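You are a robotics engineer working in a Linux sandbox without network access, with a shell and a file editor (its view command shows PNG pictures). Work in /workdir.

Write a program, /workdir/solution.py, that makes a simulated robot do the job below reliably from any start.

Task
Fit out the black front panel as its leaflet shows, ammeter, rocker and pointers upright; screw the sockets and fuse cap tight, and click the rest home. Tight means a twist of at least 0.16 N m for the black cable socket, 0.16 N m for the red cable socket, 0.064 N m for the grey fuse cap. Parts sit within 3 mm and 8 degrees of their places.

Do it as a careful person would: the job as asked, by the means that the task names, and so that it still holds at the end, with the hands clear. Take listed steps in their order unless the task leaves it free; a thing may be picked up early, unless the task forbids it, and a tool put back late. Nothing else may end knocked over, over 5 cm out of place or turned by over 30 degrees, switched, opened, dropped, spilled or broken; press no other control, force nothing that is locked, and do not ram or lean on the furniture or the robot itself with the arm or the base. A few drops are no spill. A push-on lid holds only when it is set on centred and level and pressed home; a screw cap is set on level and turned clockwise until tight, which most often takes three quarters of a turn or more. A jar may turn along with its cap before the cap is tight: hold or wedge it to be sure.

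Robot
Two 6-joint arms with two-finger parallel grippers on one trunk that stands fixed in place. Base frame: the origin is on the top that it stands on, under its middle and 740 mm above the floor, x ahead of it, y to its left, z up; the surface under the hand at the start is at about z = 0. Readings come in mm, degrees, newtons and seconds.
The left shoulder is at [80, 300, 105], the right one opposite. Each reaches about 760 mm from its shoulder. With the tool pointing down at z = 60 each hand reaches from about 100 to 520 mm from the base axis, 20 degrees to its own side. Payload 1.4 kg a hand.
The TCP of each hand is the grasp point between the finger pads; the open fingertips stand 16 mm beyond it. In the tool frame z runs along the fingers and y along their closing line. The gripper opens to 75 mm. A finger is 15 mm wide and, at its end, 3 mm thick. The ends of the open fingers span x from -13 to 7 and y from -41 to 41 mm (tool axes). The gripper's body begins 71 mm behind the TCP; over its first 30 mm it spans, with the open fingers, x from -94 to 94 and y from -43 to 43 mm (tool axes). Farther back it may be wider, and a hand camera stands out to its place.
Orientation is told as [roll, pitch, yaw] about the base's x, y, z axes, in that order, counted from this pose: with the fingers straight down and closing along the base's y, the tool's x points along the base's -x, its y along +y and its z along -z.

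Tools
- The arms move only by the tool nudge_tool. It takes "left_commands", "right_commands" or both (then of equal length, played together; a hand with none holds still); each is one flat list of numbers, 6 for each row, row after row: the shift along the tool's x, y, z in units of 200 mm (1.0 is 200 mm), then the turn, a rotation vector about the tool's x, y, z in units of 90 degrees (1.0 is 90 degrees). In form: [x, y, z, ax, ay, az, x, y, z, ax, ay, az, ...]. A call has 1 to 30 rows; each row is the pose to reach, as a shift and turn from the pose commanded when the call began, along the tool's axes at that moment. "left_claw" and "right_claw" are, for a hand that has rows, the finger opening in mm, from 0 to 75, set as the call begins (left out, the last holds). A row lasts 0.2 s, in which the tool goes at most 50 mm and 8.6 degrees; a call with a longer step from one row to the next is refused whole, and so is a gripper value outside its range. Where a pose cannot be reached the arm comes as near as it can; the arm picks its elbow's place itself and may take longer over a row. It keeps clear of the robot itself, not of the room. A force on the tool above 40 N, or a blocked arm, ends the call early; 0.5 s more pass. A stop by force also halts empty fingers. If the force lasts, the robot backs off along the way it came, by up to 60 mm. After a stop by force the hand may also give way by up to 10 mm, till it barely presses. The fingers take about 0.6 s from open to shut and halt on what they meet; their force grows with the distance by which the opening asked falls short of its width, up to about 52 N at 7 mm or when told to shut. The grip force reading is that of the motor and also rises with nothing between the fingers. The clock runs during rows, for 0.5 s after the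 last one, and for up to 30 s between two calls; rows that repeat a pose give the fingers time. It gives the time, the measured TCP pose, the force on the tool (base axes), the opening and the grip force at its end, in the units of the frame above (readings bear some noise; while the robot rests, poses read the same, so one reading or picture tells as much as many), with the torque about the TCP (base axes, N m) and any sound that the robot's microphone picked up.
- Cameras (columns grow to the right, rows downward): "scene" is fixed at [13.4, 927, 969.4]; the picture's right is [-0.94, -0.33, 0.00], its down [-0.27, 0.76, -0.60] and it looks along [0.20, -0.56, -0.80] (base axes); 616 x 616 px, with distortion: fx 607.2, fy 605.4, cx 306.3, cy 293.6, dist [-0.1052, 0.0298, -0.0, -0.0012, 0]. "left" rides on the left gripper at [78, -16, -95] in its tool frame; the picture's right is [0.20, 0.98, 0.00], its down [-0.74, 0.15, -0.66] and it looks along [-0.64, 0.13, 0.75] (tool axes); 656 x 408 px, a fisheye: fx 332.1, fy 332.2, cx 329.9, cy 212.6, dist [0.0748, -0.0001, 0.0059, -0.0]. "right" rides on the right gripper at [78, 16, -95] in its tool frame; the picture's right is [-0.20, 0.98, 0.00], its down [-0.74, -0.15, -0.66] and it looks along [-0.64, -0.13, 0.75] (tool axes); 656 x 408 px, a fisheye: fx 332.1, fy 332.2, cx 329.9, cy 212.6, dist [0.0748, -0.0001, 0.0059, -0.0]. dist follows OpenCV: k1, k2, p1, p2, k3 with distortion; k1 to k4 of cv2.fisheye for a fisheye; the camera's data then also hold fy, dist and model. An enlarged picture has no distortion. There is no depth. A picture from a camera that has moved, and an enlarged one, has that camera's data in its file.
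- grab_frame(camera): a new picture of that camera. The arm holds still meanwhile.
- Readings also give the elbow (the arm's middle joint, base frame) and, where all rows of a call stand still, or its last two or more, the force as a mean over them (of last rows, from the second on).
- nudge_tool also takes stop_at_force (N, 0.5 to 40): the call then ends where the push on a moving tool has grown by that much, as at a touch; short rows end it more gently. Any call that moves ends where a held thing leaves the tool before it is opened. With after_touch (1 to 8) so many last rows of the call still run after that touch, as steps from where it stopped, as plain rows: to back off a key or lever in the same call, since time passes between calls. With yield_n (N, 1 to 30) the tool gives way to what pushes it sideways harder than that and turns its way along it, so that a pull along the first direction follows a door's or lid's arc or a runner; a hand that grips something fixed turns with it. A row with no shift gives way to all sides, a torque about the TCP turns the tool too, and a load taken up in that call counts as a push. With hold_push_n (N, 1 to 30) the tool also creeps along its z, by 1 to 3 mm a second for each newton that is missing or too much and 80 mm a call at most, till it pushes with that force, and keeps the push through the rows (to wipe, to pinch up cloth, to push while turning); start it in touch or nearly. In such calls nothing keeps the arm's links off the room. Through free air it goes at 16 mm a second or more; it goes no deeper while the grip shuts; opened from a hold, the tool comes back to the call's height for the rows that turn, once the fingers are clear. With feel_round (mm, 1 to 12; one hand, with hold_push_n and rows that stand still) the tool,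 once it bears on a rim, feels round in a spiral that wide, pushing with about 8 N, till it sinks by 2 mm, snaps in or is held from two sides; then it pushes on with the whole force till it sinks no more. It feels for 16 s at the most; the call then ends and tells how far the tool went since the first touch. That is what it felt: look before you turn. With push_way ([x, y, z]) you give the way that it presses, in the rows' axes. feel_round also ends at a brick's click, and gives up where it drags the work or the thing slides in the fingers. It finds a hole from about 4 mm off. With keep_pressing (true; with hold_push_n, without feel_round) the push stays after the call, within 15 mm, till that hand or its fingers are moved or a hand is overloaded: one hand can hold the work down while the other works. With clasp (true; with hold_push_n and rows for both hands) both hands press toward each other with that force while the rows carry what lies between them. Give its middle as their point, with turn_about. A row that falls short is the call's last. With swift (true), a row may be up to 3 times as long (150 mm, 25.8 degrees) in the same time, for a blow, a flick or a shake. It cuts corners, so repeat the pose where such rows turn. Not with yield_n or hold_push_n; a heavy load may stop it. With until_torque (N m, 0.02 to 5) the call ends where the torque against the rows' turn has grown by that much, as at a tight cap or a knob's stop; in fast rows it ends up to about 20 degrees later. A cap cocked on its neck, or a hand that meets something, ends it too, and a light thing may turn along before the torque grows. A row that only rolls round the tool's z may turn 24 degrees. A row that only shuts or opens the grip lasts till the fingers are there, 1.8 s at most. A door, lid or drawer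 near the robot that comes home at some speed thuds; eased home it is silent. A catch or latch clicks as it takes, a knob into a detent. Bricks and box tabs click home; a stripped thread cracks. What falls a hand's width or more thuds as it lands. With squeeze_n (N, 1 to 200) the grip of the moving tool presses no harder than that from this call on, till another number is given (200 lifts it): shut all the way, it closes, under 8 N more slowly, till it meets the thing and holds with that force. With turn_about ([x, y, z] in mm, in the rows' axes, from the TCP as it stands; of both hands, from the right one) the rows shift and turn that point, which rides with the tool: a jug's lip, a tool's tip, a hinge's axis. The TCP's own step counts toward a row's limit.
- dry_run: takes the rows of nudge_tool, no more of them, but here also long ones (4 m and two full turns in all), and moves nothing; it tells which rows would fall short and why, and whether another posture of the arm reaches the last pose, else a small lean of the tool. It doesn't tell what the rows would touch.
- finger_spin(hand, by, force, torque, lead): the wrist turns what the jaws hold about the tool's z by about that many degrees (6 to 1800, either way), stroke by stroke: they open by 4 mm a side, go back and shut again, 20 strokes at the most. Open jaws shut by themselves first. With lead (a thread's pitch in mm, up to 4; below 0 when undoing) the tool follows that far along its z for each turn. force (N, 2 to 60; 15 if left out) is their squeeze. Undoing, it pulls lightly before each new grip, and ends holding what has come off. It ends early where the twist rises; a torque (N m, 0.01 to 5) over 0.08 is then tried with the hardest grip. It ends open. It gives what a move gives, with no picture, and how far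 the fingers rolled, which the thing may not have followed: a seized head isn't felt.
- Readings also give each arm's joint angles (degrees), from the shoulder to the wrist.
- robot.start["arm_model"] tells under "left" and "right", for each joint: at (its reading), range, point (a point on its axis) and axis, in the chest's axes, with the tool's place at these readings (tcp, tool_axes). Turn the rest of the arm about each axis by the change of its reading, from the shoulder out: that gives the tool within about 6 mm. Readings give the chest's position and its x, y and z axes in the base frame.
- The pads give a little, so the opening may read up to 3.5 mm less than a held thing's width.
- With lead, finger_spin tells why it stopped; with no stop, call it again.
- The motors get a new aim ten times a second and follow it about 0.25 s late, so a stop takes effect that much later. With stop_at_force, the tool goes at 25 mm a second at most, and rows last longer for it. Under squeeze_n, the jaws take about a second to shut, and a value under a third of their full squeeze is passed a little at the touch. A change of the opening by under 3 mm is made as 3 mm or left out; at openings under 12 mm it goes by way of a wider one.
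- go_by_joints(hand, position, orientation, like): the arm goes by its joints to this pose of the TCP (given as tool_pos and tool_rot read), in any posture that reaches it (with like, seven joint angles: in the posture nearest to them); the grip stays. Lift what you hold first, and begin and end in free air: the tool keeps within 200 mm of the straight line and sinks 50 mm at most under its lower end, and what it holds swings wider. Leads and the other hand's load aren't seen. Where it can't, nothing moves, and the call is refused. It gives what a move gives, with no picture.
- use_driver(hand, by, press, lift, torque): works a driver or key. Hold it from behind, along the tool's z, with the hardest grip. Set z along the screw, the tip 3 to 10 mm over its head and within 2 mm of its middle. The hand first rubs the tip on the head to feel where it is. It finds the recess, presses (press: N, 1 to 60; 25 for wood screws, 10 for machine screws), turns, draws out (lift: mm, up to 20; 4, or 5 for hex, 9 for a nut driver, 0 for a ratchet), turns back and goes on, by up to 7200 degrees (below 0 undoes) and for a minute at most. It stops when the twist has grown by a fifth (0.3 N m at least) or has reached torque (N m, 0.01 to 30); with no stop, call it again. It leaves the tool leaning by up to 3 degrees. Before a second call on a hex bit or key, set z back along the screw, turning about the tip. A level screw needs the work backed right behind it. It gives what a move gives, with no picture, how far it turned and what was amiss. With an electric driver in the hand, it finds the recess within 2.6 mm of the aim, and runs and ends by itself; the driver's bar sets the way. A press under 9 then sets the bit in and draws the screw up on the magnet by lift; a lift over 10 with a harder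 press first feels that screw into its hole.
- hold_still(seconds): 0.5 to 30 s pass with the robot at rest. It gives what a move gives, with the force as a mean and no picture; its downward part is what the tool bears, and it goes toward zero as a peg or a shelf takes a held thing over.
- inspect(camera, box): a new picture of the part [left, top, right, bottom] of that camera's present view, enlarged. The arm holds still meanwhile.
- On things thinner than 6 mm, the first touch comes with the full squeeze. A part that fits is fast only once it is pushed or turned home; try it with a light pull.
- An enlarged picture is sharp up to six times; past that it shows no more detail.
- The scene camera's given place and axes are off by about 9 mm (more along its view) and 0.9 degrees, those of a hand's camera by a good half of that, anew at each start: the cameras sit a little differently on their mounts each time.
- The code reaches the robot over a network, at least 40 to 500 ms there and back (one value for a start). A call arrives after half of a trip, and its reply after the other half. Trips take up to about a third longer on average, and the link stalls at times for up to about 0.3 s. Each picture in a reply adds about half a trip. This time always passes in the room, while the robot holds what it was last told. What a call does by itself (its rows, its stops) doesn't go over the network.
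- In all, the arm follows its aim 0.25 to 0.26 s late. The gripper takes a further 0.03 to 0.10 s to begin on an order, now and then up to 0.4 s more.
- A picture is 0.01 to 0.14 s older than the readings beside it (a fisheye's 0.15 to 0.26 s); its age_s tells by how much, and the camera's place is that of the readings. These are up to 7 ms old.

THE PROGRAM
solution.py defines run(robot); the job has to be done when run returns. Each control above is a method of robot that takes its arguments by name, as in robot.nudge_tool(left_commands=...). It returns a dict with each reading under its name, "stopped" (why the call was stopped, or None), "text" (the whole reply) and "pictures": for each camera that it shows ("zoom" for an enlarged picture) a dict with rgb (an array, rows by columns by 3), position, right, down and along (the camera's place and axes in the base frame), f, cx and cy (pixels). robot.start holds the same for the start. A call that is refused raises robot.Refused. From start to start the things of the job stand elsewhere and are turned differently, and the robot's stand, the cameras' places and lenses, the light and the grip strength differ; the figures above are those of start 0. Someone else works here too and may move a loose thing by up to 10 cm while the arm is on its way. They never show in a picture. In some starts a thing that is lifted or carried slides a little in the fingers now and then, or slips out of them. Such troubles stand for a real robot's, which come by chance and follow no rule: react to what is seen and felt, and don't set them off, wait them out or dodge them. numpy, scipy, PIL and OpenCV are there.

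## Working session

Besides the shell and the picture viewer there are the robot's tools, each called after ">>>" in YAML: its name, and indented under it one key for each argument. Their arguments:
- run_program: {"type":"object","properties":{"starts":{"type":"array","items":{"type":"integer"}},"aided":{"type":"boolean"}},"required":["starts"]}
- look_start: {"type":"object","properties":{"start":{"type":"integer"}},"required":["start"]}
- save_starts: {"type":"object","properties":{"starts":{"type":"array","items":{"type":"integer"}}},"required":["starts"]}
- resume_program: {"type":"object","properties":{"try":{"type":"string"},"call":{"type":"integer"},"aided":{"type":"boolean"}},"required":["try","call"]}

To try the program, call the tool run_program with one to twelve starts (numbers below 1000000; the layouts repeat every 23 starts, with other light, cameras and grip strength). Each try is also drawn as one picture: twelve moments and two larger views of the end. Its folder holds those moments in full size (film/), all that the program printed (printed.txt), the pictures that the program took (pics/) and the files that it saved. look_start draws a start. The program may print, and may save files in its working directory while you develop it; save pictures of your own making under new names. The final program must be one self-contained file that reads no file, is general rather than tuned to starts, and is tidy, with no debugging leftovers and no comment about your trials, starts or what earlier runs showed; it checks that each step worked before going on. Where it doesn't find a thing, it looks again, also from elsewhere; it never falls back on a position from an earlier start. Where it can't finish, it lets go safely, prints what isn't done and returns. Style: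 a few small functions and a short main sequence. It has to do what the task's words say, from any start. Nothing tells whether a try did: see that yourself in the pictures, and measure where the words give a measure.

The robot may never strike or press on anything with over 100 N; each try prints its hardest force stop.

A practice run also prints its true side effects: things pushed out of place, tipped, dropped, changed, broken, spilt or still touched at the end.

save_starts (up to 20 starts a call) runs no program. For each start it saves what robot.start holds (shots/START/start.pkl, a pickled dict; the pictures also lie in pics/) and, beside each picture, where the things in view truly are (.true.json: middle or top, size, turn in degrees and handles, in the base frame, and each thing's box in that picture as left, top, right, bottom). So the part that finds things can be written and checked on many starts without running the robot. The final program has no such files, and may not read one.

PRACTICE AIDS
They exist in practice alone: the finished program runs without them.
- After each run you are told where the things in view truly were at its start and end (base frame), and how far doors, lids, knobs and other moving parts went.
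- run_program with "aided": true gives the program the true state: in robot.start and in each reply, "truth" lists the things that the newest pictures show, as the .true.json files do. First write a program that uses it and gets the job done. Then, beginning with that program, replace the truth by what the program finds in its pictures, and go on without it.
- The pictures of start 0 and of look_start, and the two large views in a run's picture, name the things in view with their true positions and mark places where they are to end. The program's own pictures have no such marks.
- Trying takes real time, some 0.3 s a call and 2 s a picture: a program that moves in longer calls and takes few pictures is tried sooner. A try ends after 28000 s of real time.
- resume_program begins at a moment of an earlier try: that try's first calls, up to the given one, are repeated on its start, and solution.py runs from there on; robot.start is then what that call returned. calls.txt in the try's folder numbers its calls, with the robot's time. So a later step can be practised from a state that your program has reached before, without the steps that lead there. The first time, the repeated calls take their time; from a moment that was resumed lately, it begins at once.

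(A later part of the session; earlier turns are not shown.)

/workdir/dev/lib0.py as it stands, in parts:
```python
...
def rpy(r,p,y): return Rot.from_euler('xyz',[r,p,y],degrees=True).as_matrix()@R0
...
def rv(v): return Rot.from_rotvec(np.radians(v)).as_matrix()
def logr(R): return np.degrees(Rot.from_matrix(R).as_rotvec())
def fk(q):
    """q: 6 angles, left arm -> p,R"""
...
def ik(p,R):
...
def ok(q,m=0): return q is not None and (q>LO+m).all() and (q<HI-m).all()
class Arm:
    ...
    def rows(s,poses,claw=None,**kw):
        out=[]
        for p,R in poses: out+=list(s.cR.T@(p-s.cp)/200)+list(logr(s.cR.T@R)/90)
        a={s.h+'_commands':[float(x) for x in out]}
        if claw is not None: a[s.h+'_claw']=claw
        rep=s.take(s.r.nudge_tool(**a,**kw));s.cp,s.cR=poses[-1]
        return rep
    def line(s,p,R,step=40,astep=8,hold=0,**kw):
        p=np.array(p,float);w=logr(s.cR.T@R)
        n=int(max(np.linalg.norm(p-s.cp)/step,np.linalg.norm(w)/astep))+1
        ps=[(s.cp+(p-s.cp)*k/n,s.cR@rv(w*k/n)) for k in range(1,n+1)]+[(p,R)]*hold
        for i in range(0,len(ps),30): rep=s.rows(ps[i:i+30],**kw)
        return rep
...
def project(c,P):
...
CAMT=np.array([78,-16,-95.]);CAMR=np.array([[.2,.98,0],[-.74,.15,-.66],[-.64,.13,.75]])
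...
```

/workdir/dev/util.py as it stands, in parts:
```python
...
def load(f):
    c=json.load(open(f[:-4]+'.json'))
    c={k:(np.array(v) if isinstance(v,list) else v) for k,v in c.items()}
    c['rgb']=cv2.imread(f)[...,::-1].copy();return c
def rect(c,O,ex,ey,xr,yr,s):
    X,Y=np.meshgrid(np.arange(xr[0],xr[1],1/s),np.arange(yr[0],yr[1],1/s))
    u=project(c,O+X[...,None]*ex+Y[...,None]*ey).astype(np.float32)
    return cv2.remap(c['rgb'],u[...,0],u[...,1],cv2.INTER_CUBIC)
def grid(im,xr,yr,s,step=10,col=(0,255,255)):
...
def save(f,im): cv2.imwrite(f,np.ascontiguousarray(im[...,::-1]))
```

>>> run_program:
  starts: [6,29]
  aided: true

```text
start 6: the program ran to its end; ended at 7 s after 16 calls; force stops 0; side effects: none; picture: runs/009_start6/film.png
truly, at the start (base frame, mm): panel fuse middle [423.0, 182.0, 19.0], turned 101.0 degrees; ammeter middle [413.0, 582.0, 18.0], turned -57.0 degrees; mains rocker middle [460.0, 133.0, 12.0], turned 96.0 degrees; green lamp lens middle [170.0, 205.0, 8.0], turned 74.0 degrees; yellow lamp lens middle [327.0, 118.0, 8.0], turned -8.0 degrees; black cable socket middle [273.0, 544.0, 17.0], turned 150.0 degrees; red cable socket middle [295.0, 191.0, 17.0], turned -76.0 degrees; grey fuse cap middle [396.0, 657.0, 10.0], turned 169.0 degrees; red pointer knob middle [442.0, 662.0, 11.0], turned -91.0 degrees; blue pointer knob middle [172.0, 365.0, 11.0], turned -169.0 degrees; red scrap tray middle [350.0, -390.0, 15.0], turned -90.0 degrees; red guard knob middle [270.0, -285.0, 9.0], turned 180.0 degrees; clear roller guard middle [265.0, -165.0, 6.0], turned -90.0 degrees; drive leaflet middle [629.0, -175.0, 133.0], turned -90.0 degrees; yellow roller knob middle [390.0, -5.0, 9.0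], turned 180.0 degrees; worn drive roller middle [460.0, -5.0, 6.0], turned -90.0 degrees
truly, at the end (base frame, mm): panel fuse middle [423.0, 182.0, 19.0], turned 101.0 degrees; ammeter middle [413.0, 582.0, 18.0], turned -57.0 degrees; mains rocker middle [460.0, 133.0, 12.0], turned 96.0 degrees; green lamp lens middle [170.0, 205.0, 8.0], turned 74.0 degrees; yellow lamp lens middle [327.0, 118.0, 8.0], turned -8.0 degrees; black cable socket middle [273.0, 544.0, 17.0], turned 150.0 degrees; red cable socket middle [295.0, 191.0, 17.0], turned -76.0 degrees; grey fuse cap middle [396.0, 657.0, 10.0], turned 169.0 degrees; red pointer knob middle [442.0, 662.0, 11.0], turned -91.0 degrees; blue pointer knob middle [172.0, 365.0, 11.0], turned -169.0 degrees; red scrap tray middle [350.0, -390.0, 15.0], turned -90.0 degrees; red guard knob middle [270.0, -285.0, 9.0], turned 180.0 degrees; clear roller guard middle [265.0, -165.0, 6.0], turned -90.0 degrees; drive leaflet middle [629.0, -175.0, 133.0], turned -90.0 degrees; yellow roller knob middle [390.0, -5.0, 9.0], turned 180.0 degrees; worn drive roller middle [460.0, -5.0, 6.0], turned -90.0 degrees
{'name': 'panel fuse', 'centre': [423.0, 182.0, 19.0], 'size': [10.0, 10.0, 38.0], 'yaw': 101.0, 'tilt': 0, 'foot_top_z': [0.0, 38.0]}
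{'name': 'ammeter', 'centre': [413.0, 582.0, 18.0], 'size': [52.0, 52.0, 35.0], 'yaw': -57.0, 'tilt': 0, 'foot_top_z': [0.0, 35.0]}
{'name': 'mains rocker', 'centre': [460.0, 133.0, 12.0], 'size': [24.0, 32.0, 34.0], 'yaw': 96.0, 'tilt': 82, 'foot_top_z': [-3.0, 26.0]}
{'name': 'green lamp lens', 'centre': [170.0, 205.0, 8.0], 'size': [16.0, 16.0, 30.0], 'yaw': 74.0, 'tilt': 95, 'foot_top_z': [-1.0, 17.0]}
{'name': 'yellow lamp lens', 'centre': [327.0, 118.0, 8.0], 'size': [16.0, 16.0, 30.0], 'yaw': -8.0, 'tilt': 95, 'foot_top_z': [-1.0, 17.0]}
{'name': 'black cable socket', 'centre': [273.0, 544.0, 17.0], 'size': [36.0, 36.0, 33.0], 'yaw': 150.0, 'tilt': 0, 'foot_top_z': [0.0, 33.0]}
{'name': 'red cable socket', 'centre': [295.0, 191.0, 17.0], 'size': [36.0, 36.0, 33.0], 'yaw': -76.0, 'tilt': 0, 'foot_top_z': [0.0, 33.0]}
{'name': 'grey fuse cap', 'centre': [396.0, 657.0, 10.0], 'size': [22.0, 22.0, 20.0], 'yaw': 169.0, 'tilt': 0, 'foot_top_z': [0.0, 21.0]}
{'name': 'red pointer knob', 'centre': [442.0, 662.0, 11.0], 'size': [36.0, 36.0, 21.0], 'yaw': -91.0, 'tilt': 0, 'foot_top_z': [0.0, 21.0]}
{'name': 'blue pointer knob', 'centre': [172.0, 365.0, 11.0], 'size': [28.0, 28.0, 21.0], 'yaw': -169.0, 'tilt': 0, 'foot_top_z': [0.0, 21.0]}

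start 29: the program ran to its end; ended at 8 s after 16 calls; force stops 0; side effects: none; picture: runs/009_start29/film.png
truly, at the start (base frame, mm): panel fuse middle [423.0, 182.0, 19.0], turned 101.0 degrees; ammeter middle [413.0, 582.0, 18.0], turned -57.0 degrees; mains rocker middle [460.0, 133.0, 12.0], turned 96.0 degrees; green lamp lens middle [170.0, 205.0, 8.0], turned 74.0 degrees; yellow lamp lens middle [327.0, 118.0, 8.0], turned -8.0 degrees; black cable socket middle [273.0, 544.0, 17.0], turned 150.0 degrees; red cable socket middle [295.0, 191.0, 17.0], turned -76.0 degrees; grey fuse cap middle [396.0, 657.0, 10.0], turned 169.0 degrees; red pointer knob middle [442.0, 662.0, 11.0], turned -91.0 degrees; blue pointer knob middle [172.0, 365.0, 11.0], turned -169.0 degrees; red scrap tray middle [350.0, -390.0, 15.0], turned -90.0 degrees; red guard knob middle [270.0, -285.0, 9.0], turned 180.0 degrees; clear roller guard middle [265.0, -165.0, 6.0], turned -90.0 degrees; drive leaflet middle [629.0, -175.0, 133.0], turned -90.0 degrees; yellow roller knob middle [390.0, -5.0, 9.0], turned 180.0 degrees; worn drive roller middle [460.0, -5.0, 6.0], turned -90.0 degrees
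truly, at the end (base frame, mm): panel fuse middle [423.0, 182.0, 19.0], turned 101.0 degrees; ammeter middle [413.0, 582.0, 18.0], turned -57.0 degrees; mains rocker middle [460.0, 133.0, 12.0], turned 96.0 degrees; green lamp lens middle [170.0, 205.0, 8.0], turned 74.0 degrees; yellow lamp lens middle [327.0, 118.0, 8.0], turned -8.0 degrees; black cable socket middle [273.0, 544.0, 17.0], turned 150.0 degrees; red cable socket middle [295.0, 191.0, 17.0], turned -76.0 degrees; grey fuse cap middle [396.0, 657.0, 10.0], turned 169.0 degrees; red pointer knob middle [442.0, 662.0, 11.0], turned -91.0 degrees; blue pointer knob middle [172.0, 365.0, 11.0], turned -169.0 degrees; red scrap tray middle [350.0, -390.0, 15.0], turned -90.0 degrees; red guard knob middle [270.0, -285.0, 9.0], turned 180.0 degrees; clear roller guard middle [265.0, -165.0, 6.0], turned -90.0 degrees; drive leaflet middle [629.0, -175.0, 133.0], turned -90.0 degrees; yellow roller knob middle [390.0, -5.0, 9.0], turned 180.0 degrees; worn drive roller middle [460.0, -5.0, 6.0], turned -90.0 degrees
{'name': 'panel fuse', 'centre': [423.0, 182.0, 19.0], 'size': [10.0, 10.0, 38.0], 'yaw': 101.0, 'tilt': 0, 'foot_top_z': [0.0, 38.0]}
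{'name': 'ammeter', 'centre': [413.0, 582.0, 18.0], 'size': [52.0, 52.0, 35.0], 'yaw': -57.0, 'tilt': 0, 'foot_top_z': [0.0, 35.0]}
{'name': 'mains rocker', 'centre': [460.0, 133.0, 12.0], 'size': [24.0, 32.0, 34.0], 'yaw': 96.0, 'tilt': 82, 'foot_top_z': [-3.0, 26.0]}
{'name': 'green lamp lens', 'centre': [170.0, 205.0, 8.0], 'size': [16.0, 16.0, 30.0], 'yaw': 74.0, 'tilt': 95, 'foot_top_z': [-1.0, 17.0]}
{'name': 'yellow lamp lens', 'centre': [327.0, 118.0, 8.0], 'size': [16.0, 16.0, 30.0], 'yaw': -8.0, 'tilt': 95, 'foot_top_z': [-1.0, 17.0]}
{'name': 'black cable socket', 'centre': [273.0, 544.0, 17.0], 'size': [36.0, 36.0, 33.0], 'yaw': 150.0, 'tilt': 0, 'foot_top_z': [0.0, 33.0]}
{'name': 'red cable socket', 'centre': [295.0, 191.0, 17.0], 'size': [36.0, 36.0, 33.0], 'yaw': -76.0, 'tilt': 0, 'foot_top_z': [0.0, 33.0]}
{'name': 'grey fuse cap', 'centre': [396.0, 657.0, 10.0], 'size': [22.0, 22.0, 20.0], 'yaw': 169.0, 'tilt': 0, 'foot_top_z': [0.0, 21.0]}
{'name': 'red pointer knob', 'centre': [442.0, 662.0, 11.0], 'size': [36.0, 36.0, 21.0], 'yaw': -91.0, 'tilt': 0, 'foot_top_z': [0.0, 21.0]}
{'name': 'blue pointer knob', 'centre': [172.0, 365.0, 11.0], 'size': [28.0, 28.0, 21.0], 'yaw': -169.0, 'tilt': 0, 'foot_top_z': [0.0, 21.0]}
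```

View /workdir/tmp/a.png

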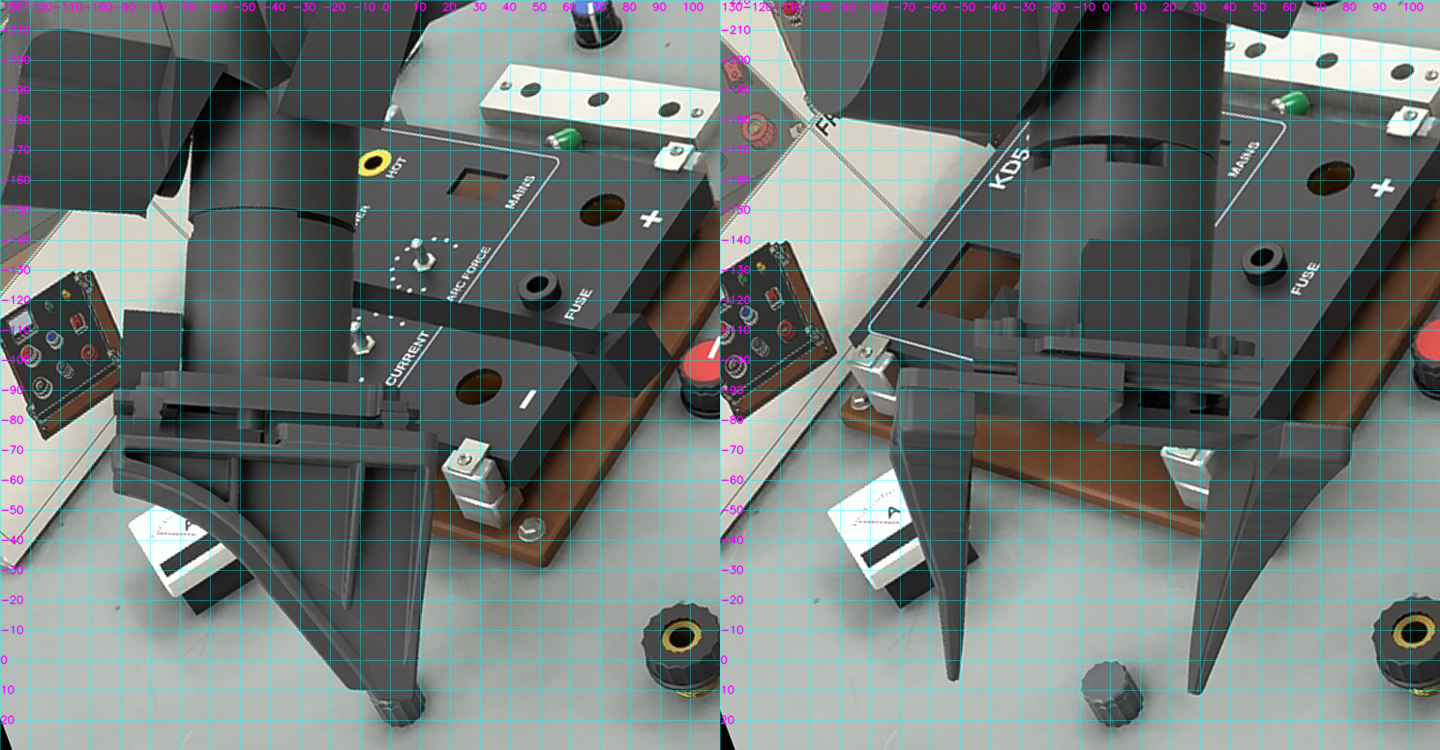

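```bash
cd /workdir; cat > dev/t1.py <<'E'
exec(open('/workdir/dev/util.py').read())
c=load('runs/009_start6/pics/001_zoom.png')
xr,yr=(-150,190),(-140,140)
im=rect(c,np.array([380,410,45.]),np.array([0,-1,0.]),np.array([-1,0,0.]),xr,yr,4)
save('tmp/a.png',grid(im,xr,yr,4))
E
python3 dev/t1.py
```

```text
(no output)
```

View /workdir/tmp/a.png

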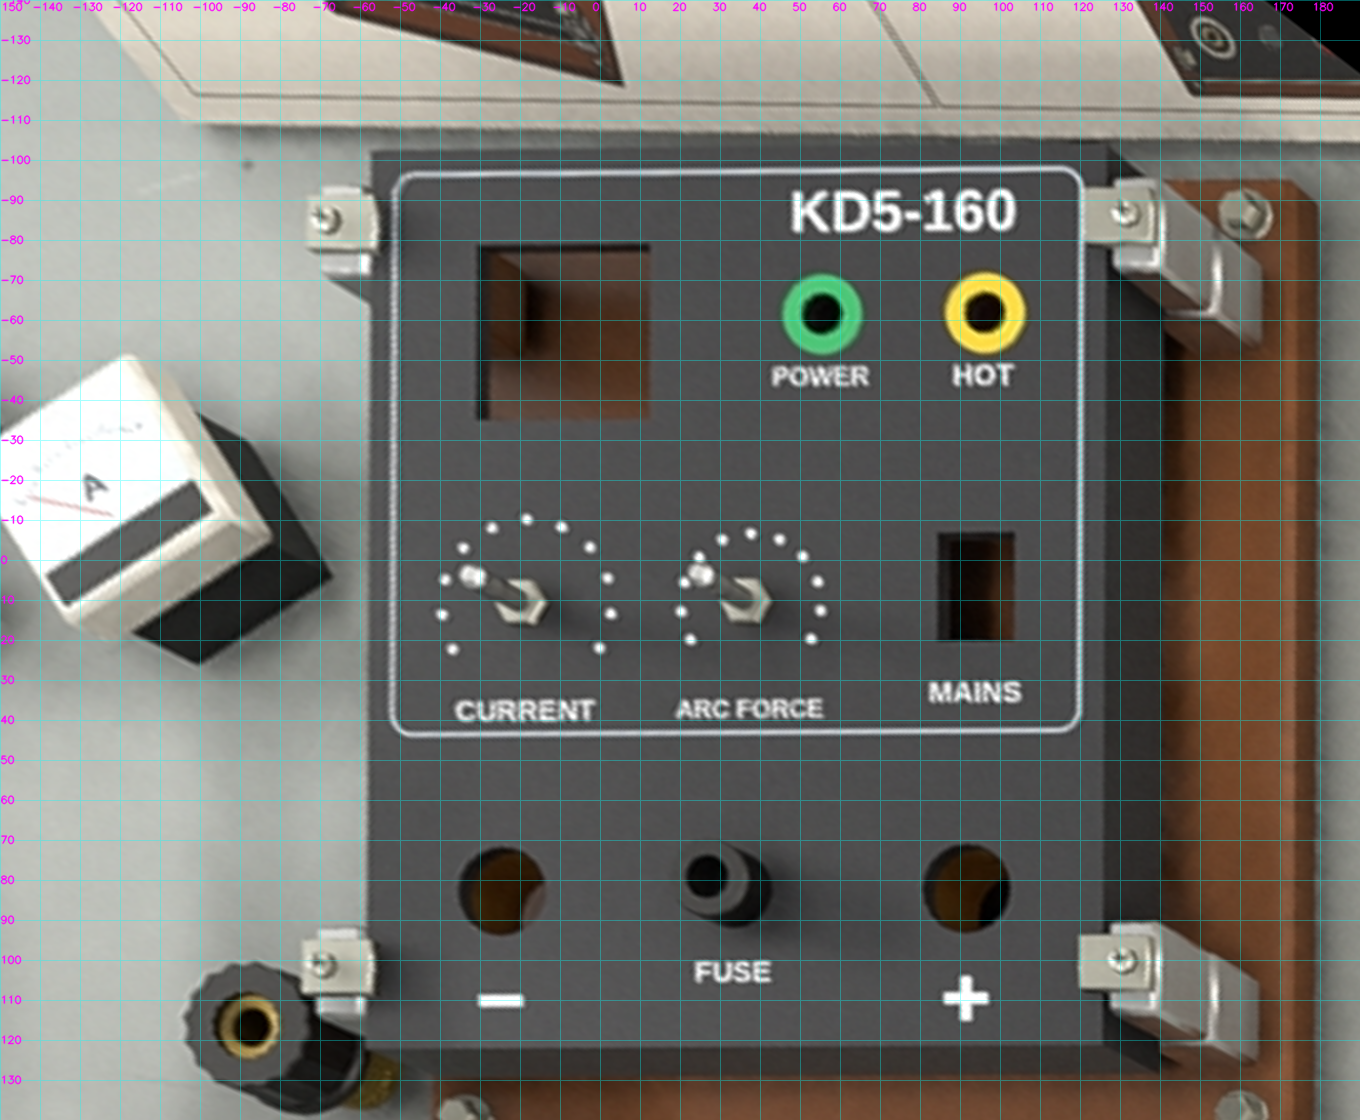

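```bash
cd /workdir; cat > dev/t2.py <<'E'
exec(open('/workdir/dev/util.py').read())
from scipy.optimize import least_squares
from scipy import ndimage as ni
np.set_printoptions(precision=2)
S=8
def mosaic(cs,O,Rp):
    xr,yr=(-110,110),(-125,125);acc=0;ws=0
    X,Y=np.meshgrid(np.arange(xr[0],xr[1],1/S),np.arange(yr[0],yr[1],1/S))
    P=O+(-Y[...,None])*Rp[:,0]+(-X[...,None])*Rp[:,1]
    for c in cs:
        u=project(c,P).astype(np.float32);im=cv2.remap(c['rgb'].astype(np.float32),u[...,0],u[...,1],cv2.INTER_CUBIC)
        w=np.clip(np.minimum(u,615-u).min(-1)-3,0,20)*(c['f']/4000)**6
        acc=acc+im*w[...,None];ws=ws+w
    return acc/np.maximum(ws,1e-6)[...,None]
def px(X,Y): return np.array([(-Y+110)*S,(-X+125)*S])
def ridge(g,a,b,n=60,w=2.5,edge=False):
    out=[];a=np.array(a,float);b=np.array(b,float);d=(b-a)/np.linalg.norm(b-a);nn=np.array([-d[1],d[0]])
    t=np.arange(-w,w,.05)
    for s in np.linspace(0,1,n):
        P=a+(b-a)*s+t[:,None]*nn;u=px(P[:,0],P[:,1]);v=ni.map_coordinates(g,u[::-1],order=1)
        if edge: v=np.abs(ni.gaussian_filter1d(v,3,order=1))
        v=np.clip(v-(v.max()+np.median(v))/2,0,None);out.append(P.T@v/v.sum())
    return np.array(out)
for run,O in [('009_start6',[370.5,376,45]),('009_start29',None)]:
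    cs=[load(f'runs/{run}/pics/00{i}_zoom.png') for i in range(1,6)]
    Rp=np.eye(3)
    if O is None:
        im=mosaic(cs[:1],np.array([370.5,376,45]),Rp);g=im[...,1]-im[...,0];m=ni.gaussian_filter(g,40)[100:1000,800:];y,x=np.unravel_index(m.argmax(),m.shape)
        O=[370.5+(125-(y+100)/S)-71,376+(110-(x+800)/S)+21.5,45];print(O)
    O=np.array(O,float)
    for it in range(4):
        im=mosaic(cs,O,Rp);g=im.mean(-1)
        w=5 if it==0 else 2
        L=[ridge(g,(106,-70),(106,70),w=w),ridge(g,(-33.5,-70),(-33.5,70),w=w),ridge(g,(-20,86),(80,86),w=w),ridge(g,(-20,-86),(80,-86),w=w)]
        C=cs[0]['position'];rays=[np.c_[l,0*l[:,0]]@Rp.T+O-C for l in L]
        def res(x,full=False):
            R=Rp@rv(x[:3]);O2=O+Rp@[x[3],x[4],0];r=[]
            for k,d in enumerate(rays):
                P=(C+d*(((O2-C)@R[:,2])/(d@R[:,2]))[:,None]-O2)@R
                r.append(P[:,k//2]-[106,x[5],x[6],-x[6]][k])
            return (R,O2) if full else np.concatenate(r)
        f=least_squares(res,[0,0,0,0,0,-33.5,86],loss='soft_l1',f_scale=.05);Rp,O=res(f.x,True)
    print(run,logr(Rp),O,f.x[5:],np.median(abs(f.fun)))
    im=mosaic(cs,O,Rp);g=im.mean(-1);save(f'tmp/panel_{run}.png',np.clip(im,0,255).astype(np.uint8))
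    lab,n=ni.label(g>150);D=[]
    for k,sl in enumerate(ni.find_objects(lab)):
        m=lab==k+1;h,w=(sl[0].stop-sl[0].start)/S,(sl[1].stop-sl[1].start)/S
        y,x=ni.center_of_mass(m);X,Y=125-y/S,110-x/S
        if 1.5<h<3.2 and 1.5<w<3.2 and -16<X<30: D.append((X,Y))
        if X<-90 and abs(Y)<70 and w>8: print('sign',X,Y,h,w)
    D=np.array(D)
    for c0 in ([0,52],[0,-4]):
        d=D[np.abs(np.linalg.norm(D-c0,axis=1)-19.5)<3.5]
        f=least_squares(lambda x:np.linalg.norm(d-x[:2],axis=1)-x[2],c0+[20],loss='soft_l1',f_scale=.1);print(f.x,np.sort(np.degrees(np.arctan2(*(d-f.x[:2]).T[::-1]))))
    def circ(c,r,ch,w=1.5):
        a=np.linspace(0,6.28,72);P=[]
        for t in a:
            e=np.array([np.cos(t),np.sin(t)]);tt=np.array([-e[1],e[0]])*.01
            P.append(ridge(ch,c+r*e-tt,c+r*e+tt,1,w,True)[0])
        P=np.array(P);return least_squares(lambda x:np.linalg.norm(P-x[:2],axis=1)-x[2],list(c)+[r],loss='cauchy',f_scale=.1).x
    for c,r in [((71,-21.5),10),((71,-21.5),5.3),((71,-62),10),((71,-62),5.3),((-73,58),10.7),((-73,-58),10.7)]: print(c,circ(np.array(c),r,im[...,1]))
    for nm,a,b in [('am top',(87.5,28),(87.5,58)),('am bot',(44.5,28),(44.5,58)),('am l',(50,64.5),(80,64.5)),('am r',(50,21.5),(80,21.5)),('ro top',(16,-54),(16,-65)),('ro bot',(-10.5,-54),(-10.5,-65)),('ro l',(-6,-50.5),(12,-50.5)),('ro r',(-6,-69.5),(12,-69.5)),('top',(112,-60),(112,60)),('bot',(-112,-60),(-112,60)),('l',(-50,92),(50,92)),('r',(-50,-92),(50,-92))]:
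        print(nm,np.median(ridge(im[...,1],a,b,20,1.5,True),0),end='; ')
    print()
E
python3 dev/t2.py
```

```text
009_start6 [-0.9   0.32 -0.04] [371.59 375.89  45.  ] [-34.63  87.01] 0.004425444012099433
sign -101.51803289303288 -58.75074462574463 11.375 11.375
sign -101.49922222222222 58.97266666666667 3.125 11.375
[-2.42 53.06 21.56] [-120.19  -95.81  -72.12  -48.04  -24.24    0.03   24.26   48.02   72.22   95.84]
[-2.44 -3.84 17.71] [-120.15  -95.77  -72.04   48.29   72.08   95.78  120.11]
(71, -21.5) [ 70.01 -21.58   9.94]
(71, -21.5) [ 70.09 -21.49   5.26]
(71, -62) [ 70.05 -62.74   9.96]
(71, -62) [ 70.12 -62.66   5.28]
(-73, 58) [-74.02  58.78  11.07]
(-73, -58) [-74.01 -58.75  11.08]
am top [88.17 43.  ]; am bot [44.06 43.  ]; am l [65.   65.77]; am r [65.   22.12]; ro top [ 15.13 -59.5 ]; ro bot [-11.85 -59.5 ]; ro l [  3.   -50.99]; ro r [  3.   -70.57]; top [112.23  -0.  ]; bot [-113.24    0.  ]; l [ 0.   93.13]; r [  0.   -93.19]; 
[np.float64(372.125), np.float64(401.0), 45]
009_start29 [1.52 1.3  0.71] [378.69 402.94  45.55] [-32.7   87.69] 0.025399855632656454
sign -110.9630923034785 -58.37671185976444 11.5 11.25
sign -110.25927497575171 60.724054316197865 3.125 11.25
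[-6.84 55.04 21.92] [-97.15 -72.83  23.8   47.63]
[-7.15 -2.71 18.05] [-97.07  72.51  96.63]
(71, -21.5) [ 70.99 -21.48   8.84]
(71, -21.5) [ 69.57 -21.01   5.2 ]
(71, -62) [ 70.92 -62.     8.86]
(71, -62) [ 69.55 -62.24   5.26]
(-73, 58) [-73.1   57.62  10.78]
(-73, -58) [-73.27 -58.74  11.13]
am top [87.4 43. ]; am bot [44.83 43.  ]; am l [65.   64.35]; am r [65.   22.76]; ro top [ 16.03 -59.5 ]; ro bot [-10.44 -59.5 ]; ro l [  3.   -50.57]; ro r [  3.   -70.55]; top [112.56   0.  ]; bot [-111.73   -0.  ]; l [-0.   90.68]; r [  0.   -93.32]; 
```

```bash
cd /workdir; cat > dev/e4.py <<'E'
def run(robot):
    a=Arm(robot);rng=np.random.default_rng(1);recs=[]
    T={t['name']:t for t in robot.start['truth']}
    C=np.array([335,450,40.]) if T['ammeter']['centre'][0]==388 else np.array([372,376,40.])
    def snap(tag):
        c=robot.grab_frame(camera='left')['pictures']['left'];recs.append((tag,a.log[-1],c))
    def jmove(q1):
        q0=ik(a.cp,a.cR);n=int(np.abs(q1-q0).sum()/8)+2
        ps=[fk(q0+(q1-q0)*k/n) for k in range(1,n+1)]
        ps=[(p+[0,0,max(0,130-p[2])*(k<n-1)*min(1,k/3,(n-1-k)/3)],R) for k,(p,R) in enumerate(ps)]
        for i in range(0,n,30): r=a.rows(ps[i:i+30])
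        ex=[l for l in r['text'].split('\n') if not l.startswith(('left','right','chest','clock'))]
        if ex: print(ex)
        a.rows([ps[-1]]*2)
    snap('start')
    a.line(a.cp+[-20,0,50],rpy(0,-10,0))
    n=0
    while n<26:
        R=rpy(rng.uniform(-35,35),rng.uniform(-35,25),rng.uniform(-100,130))
        d=R@np.array([-.45,.11,.88]);p=C+[rng.uniform(-50,50),rng.uniform(-50,50),0]-d*rng.uniform(170,330)-R@CAMT
        q=ik(p,R);cam=p+R@CAMT
        if not ok(q,5) or p[2]<110 or cam[2]<130 or -d[2]<.6 or np.hypot(cam[0]-60,cam[1]-300)<170 or p[0]>C[0]+80 or cam[0]>C[0]+110 or (p-R[:,2]*160-R[:,0]*120)[0]>C[0]+160: continue
        jmove(q);snap('pose');n+=1
    jmove(ik(C+[-10,0,70],rpy(0,0,0)));snap('step0')
    for k,d in enumerate([[.7,0,0]]*4+[[-.7,0,0]]*5+[[0,.7,0]]*4+[[0,-.7,0]]*5):
        a.line(a.cp+d,a.cR);snap('step');print(a.cp-C,a.p-C)
    for w in (40,12,0,75):
        a.line(a.cp,a.cR,claw=w,hold=4);snap('claw')
    pickle.dump(recs,open('recs.pkl','wb'))
E
cat dev/lib0.py dev/e4.py > solution.py
```

```text
(no output)
```

>>> run_program:
  starts: [0,6,29]
  aided: true

```text
start 0: the program ran to its end; ended at 203 s after 130 calls; force stops 0; side effects: none; picture: runs/010_start0/film.png
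truly, at the start (base frame, mm): panel fuse middle [250.0, 160.0, 19.0], turned 104.0 degrees; ammeter middle [388.0, 633.0, 18.0], turned -103.0 degrees; mains rocker middle [363.0, 223.0, 17.0], turned -92.0 degrees; green lamp lens middle [132.0, 339.0, 8.0], turned 52.0 degrees; yellow lamp lens middle [454.0, 132.0, 8.0], turned 40.0 degrees; black cable socket middle [409.0, 738.0, 17.0], turned -79.0 degrees; red cable socket middle [100.0, 463.0, 17.0], turned 90.0 degrees; grey fuse cap middle [166.0, 605.0, 10.0], turned -132.0 degrees; red pointer knob middle [278.0, 700.0, 11.0], turned -130.0 degrees; blue pointer knob middle [426.0, 283.0, 11.0], turned -34.0 degrees; red scrap tray middle [300.0, -340.0, 15.0], turned -90.0 degrees; red guard knob middle [220.0, -235.0, 9.0], turned 180.0 degrees; panel leaflet middle [568.0, 458.0, 133.0], turned -93.0 degrees; drive leaflet middle [579.0, -125.0, 133.0], turned -90.0 degrees; worn drive roller middle [410.0, 45.0, 6.0], turned -90.0 degrees; yellow roller knob middle [340.0, 45.0, 9.0], turned 180.0 degrees
truly, at the end (base frame, mm): panel fuse middle [250.0, 160.0, 19.0], turned 104.0 degrees; ammeter middle [388.0, 633.0, 18.0], turned -103.0 degrees; mains rocker middle [363.0, 223.0, 17.0], turned -92.0 degrees; green lamp lens middle [132.0, 339.0, 8.0], turned 52.0 degrees; yellow lamp lens middle [454.0, 132.0, 8.0], turned 40.0 degrees; black cable socket middle [409.0, 738.0, 17.0], turned -79.0 degrees; red cable socket middle [100.0, 463.0, 17.0], turned 90.0 degrees; grey fuse cap middle [166.0, 605.0, 10.0], turned -132.0 degrees; red pointer knob middle [278.0, 700.0, 11.0], turned -130.0 degrees; blue pointer knob middle [426.0, 283.0, 11.0], turned -34.0 degrees; red scrap tray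 middle [300.0, -340.0, 15.0], turned -90.0 degrees; red guard knob middle [220.0, -235.0, 9.0], turned 180.0 degrees; panel leaflet middle [568.0, 458.0, 133.0], turned -93.0 degrees; drive leaflet middle [579.0, -125.0, 133.0], turned -90.0 degrees; clear roller guard middle [215.0, -115.0, 6.0], turned -90.0 degrees; worn drive roller middle [410.0, 45.0, 6.0], turned -90.0 degrees
[-9.3  0.  70. ] [-10.7  -0.2  71.4]
[-8.6  0.  70. ] [-10.   -0.2  70.7]
[-7.9  0.  70. ] [-10.   -0.1  70.8]
[-7.2  0.  70. ] [-8.6  0.6 70.7]
[-7.9  0.  70. ] [-8.3  0.6 70.6]
[-8.6  0.  70. ] [-8.4  0.8 70.7]
[-9.3  0.  70. ] [-8.6  1.  70.6]
[-10.   0.  70.] [-8.6  1.  70.6]
[-10.7   0.   70. ] [-9.7  0.8 69.3]
[-10.7   0.7  70. ] [-9.7  0.7 69.2]
[-10.7   1.4  70. ] [-10.    1.4  69.1]
[-10.7   2.1  70. ] [-10.4   1.9  69.2]
[-10.7   2.8  70. ] [-10.4   2.6  68.9]
[-10.7   2.1  70. ] [-10.3   2.5  68.9]
[-10.7   1.4  70. ] [-10.1   2.1  68.9]
[-10.7   0.7  70. ] [-10.1   2.1  68.9]
[-10.7   0.   70. ] [-10.4   2.   69.3]
[-10.7  -0.7  70. ] [-10.2   1.1  69.6]

start 6: the program ran to its end; ended at 210 s after 130 calls; force stops 0; side effects: none; picture: runs/010_start6/film.png
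truly, at the start (base frame, mm): panel fuse middle [423.0, 182.0, 19.0], turned 101.0 degrees; ammeter middle [413.0, 582.0, 18.0], turned -57.0 degrees; mains rocker middle [460.0, 133.0, 12.0], turned 96.0 degrees; green lamp lens middle [170.0, 205.0, 8.0], turned 74.0 degrees; yellow lamp lens middle [327.0, 118.0, 8.0], turned -8.0 degrees; black cable socket middle [273.0, 544.0, 17.0], turned 150.0 degrees; red cable socket middle [295.0, 191.0, 17.0], turned -76.0 degrees; grey fuse cap middle [396.0, 657.0, 10.0], turned 169.0 degrees; red pointer knob middle [442.0, 662.0, 11.0], turned -91.0 degrees; blue pointer knob middle [172.0, 365.0, 11.0], turned -169.0 degrees; red scrap tray middle [350.0, -390.0, 15.0], turned -90.0 degrees; red guard knob middle [270.0, -285.0, 9.0], turned 180.0 degrees; clear roller guard middle [265.0, -165.0, 6.0], turned -90.0 degrees; drive leaflet middle [629.0, -175.0, 133.0], turned -90.0 degrees; yellow roller knob middle [390.0, -5.0, 9.0], turned 180.0 degrees; worn drive roller middle [460.0, -5.0, 6.0], turned -90.0 degrees
truly, at the end (base frame, mm): panel fuse middle [423.0, 182.0, 19.0], turned 101.0 degrees; ammeter middle [413.0, 582.0, 18.0], turned -57.0 degrees; mains rocker middle [460.0, 133.0, 12.0], turned 96.0 degrees; green lamp lens middle [170.0, 205.0, 8.0], turned 74.0 degrees; yellow lamp lens middle [327.0, 118.0, 8.0], turned -8.0 degrees; black cable socket middle [273.0, 544.0, 17.0], turned 150.0 degrees; red cable socket middle [295.0, 191.0, 17.0], turned -76.0 degrees; grey fuse cap middle [396.0, 657.0, 10.0], turned 169.0 degrees; red pointer knob middle [442.0, 662.0, 11.0], turned -91.0 degrees; blue pointer knob middle [172.0, 365.0, 11.0], turned -169.0 degrees; red scrap tray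 middle [350.0, -390.0, 15.0], turned -90.0 degrees; red guard knob middle [270.0, -285.0, 9.0], turned 180.0 degrees; clear roller guard middle [265.0, -165.0, 6.0], turned -90.0 degrees; panel leaflet middle [618.0, 377.0, 133.0], turned -91.0 degrees; drive leaflet middle [629.0, -175.0, 133.0], turned -90.0 degrees; yellow roller knob middle [390.0, -5.0, 9.0], turned 180.0 degrees
[-9.3  0.  70. ] [-11.3  -0.3  70. ]
[-8.6  0.  70. ] [-9.9 -0.4 70.3]
[-7.9  0.  70. ] [-8.4 -0.7 70.1]
[-7.2  0.  70. ] [-7.8 -0.4 69.8]
[-7.9  0.  70. ] [-7.8 -0.4 69.9]
[-8.6  0.  70. ] [-7.9  0.  70. ]
[-9.3  0.  70. ] [-7.9 -0.1 70. ]
[-10.   0.  70.] [-9.1 -0.5 69.3]
[-10.7   0.   70. ] [-9.2 -0.5 69.3]
[-10.7   0.7  70. ] [-9.7  0.  69.3]
[-10.7   1.4  70. ] [-9.9  0.5 69.5]
[-10.7   2.1  70. ] [-10.3   0.9  69. ]
[-10.7   2.8  70. ] [-10.3   0.8  69. ]
[-10.7   2.1  70. ] [-10.3   0.8  69.1]
[-10.7   1.4  70. ] [-10.3   0.2  69. ]
[-10.7   0.7  70. ] [-10.3   0.2  69. ]
[-10.7   0.   70. ] [-10.3  -0.1  69. ]
[-10.7  -0.7  70. ] [-10.   -0.7  69. ]

start 29: the program ran to its end; ended at 218 s after 130 calls; force stops 0; side effects: none; picture: runs/010_start29/film.png
truly, at the start (base frame, mm): panel fuse middle [423.0, 182.0, 19.0], turned 101.0 degrees; ammeter middle [413.0, 582.0, 18.0], turned -57.0 degrees; mains rocker middle [460.0, 133.0, 12.0], turned 96.0 degrees; green lamp lens middle [170.0, 205.0, 8.0], turned 74.0 degrees; yellow lamp lens middle [327.0, 118.0, 8.0], turned -8.0 degrees; black cable socket middle [273.0, 544.0, 17.0], turned 150.0 degrees; red cable socket middle [295.0, 191.0, 17.0], turned -76.0 degrees; grey fuse cap middle [396.0, 657.0, 10.0], turned 169.0 degrees; red pointer knob middle [442.0, 662.0, 11.0], turned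 -91.0 degrees; blue pointer knob middle [172.0, 365.0, 11.0], turned -169.0 degrees; red scrap tray middle [350.0, -390.0, 15.0], turned -90.0 degrees; red guard knob middle [270.0, -285.0, 9.0], turned 180.0 degrees; clear roller guard middle [265.0, -165.0, 6.0], turned -90.0 degrees; drive leaflet middle [629.0, -175.0, 133.0], turned -90.0 degrees; yellow roller knob middle [390.0, -5.0, 9.0], turned 180.0 degrees; worn drive roller middle [460.0, -5.0, 6.0], turned -90.0 degrees
truly, at the end (base frame, mm): panel fuse middle [423.0, 182.0, 19.0], turned 101.0 degrees; ammeter middle [413.0, 582.0, 18.0], turned -57.0 degrees; mains rocker middle [460.0, 133.0, 12.0], turned 96.0 degrees; green lamp lens middle [170.0, 205.0, 8.0], turned 74.0 degrees; yellow lamp lens middle [327.0, 118.0, 8.0], turned -8.0 degrees; black cable socket middle [273.0, 544.0, 17.0], turned 150.0 degrees; red cable socket middle [295.0, 191.0, 17.0], turned -76.0 degrees; grey fuse cap middle [396.0, 657.0, 10.0], turned 169.0 degrees; red pointer knob middle [442.0, 662.0, 11.0], turned -91.0 degrees; blue pointer knob middle [172.0, 365.0, 11.0], turned -169.0 degrees; red scrap tray middle [350.0, -390.0, 15.0], turned -90.0 degrees; red guard knob middle [270.0, -285.0, 9.0], turned 180.0 degrees; clear roller guard middle [265.0, -165.0, 6.0], turned -90.0 degrees; panel leaflet middle [618.0, 377.0, 133.0], turned -91.0 degrees; drive leaflet middle [629.0, -175.0, 133.0], turned -90.0 degrees; yellow roller knob middle [390.0, -5.0, 9.0], turned 180.0 degrees
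[-9.3  0.  70. ] [-9.4  0.3 72. ]
[-8.6  0.  70. ] [-9.4  0.1 70.8]
[-7.9  0.  70. ] [-8.2 -0.1 70.2]
[-7.2  0.  70. ] [-8.1  0.  70.2]
[-7.9  0.  70. ] [-8.2  0.5 70.6]
[-8.6  0.  70. ] [-8.2  0.  70.4]
[-9.3  0.  70. ] [-9.5 -0.1 69.3]
[-10.   0.  70.] [-9.5 -0.1 69.3]
[-10.7   0.   70. ] [-10.    0.   68.7]
[-10.7   0.7  70. ] [-10.    0.   68.7]
[-10.7   1.4  70. ] [-10.1   0.6  68.8]
[-10.7   2.1  70. ] [-10.2   0.9  68.8]
[-10.7   2.8  70. ] [-10.6   1.4  68.8]
[-10.7   2.1  70. ] [-10.5   1.2  68.8]
[-10.7   1.4  70. ] [-10.4   0.5  68.8]
[-10.7   0.7  70. ] [-10.4   0.5  68.8]
[-10.7   0.   70. ] [-10.4   0.1  68.8]
[-10.7  -0.7  70. ] [-10.6  -0.7  68.8]
```

```bash
cd /workdir; ls runs/010*
```

```text
runs/010_start0:
calls.txt
film
film.png
pics
printed.txt
recs.pkl
solution.py

runs/010_start29:
calls.txt
film
film.png
pics
printed.txt
recs.pkl
solution.py

runs/010_start6:
calls.txt
film
film.png
pics
printed.txt
recs.pkl
solution.py
```

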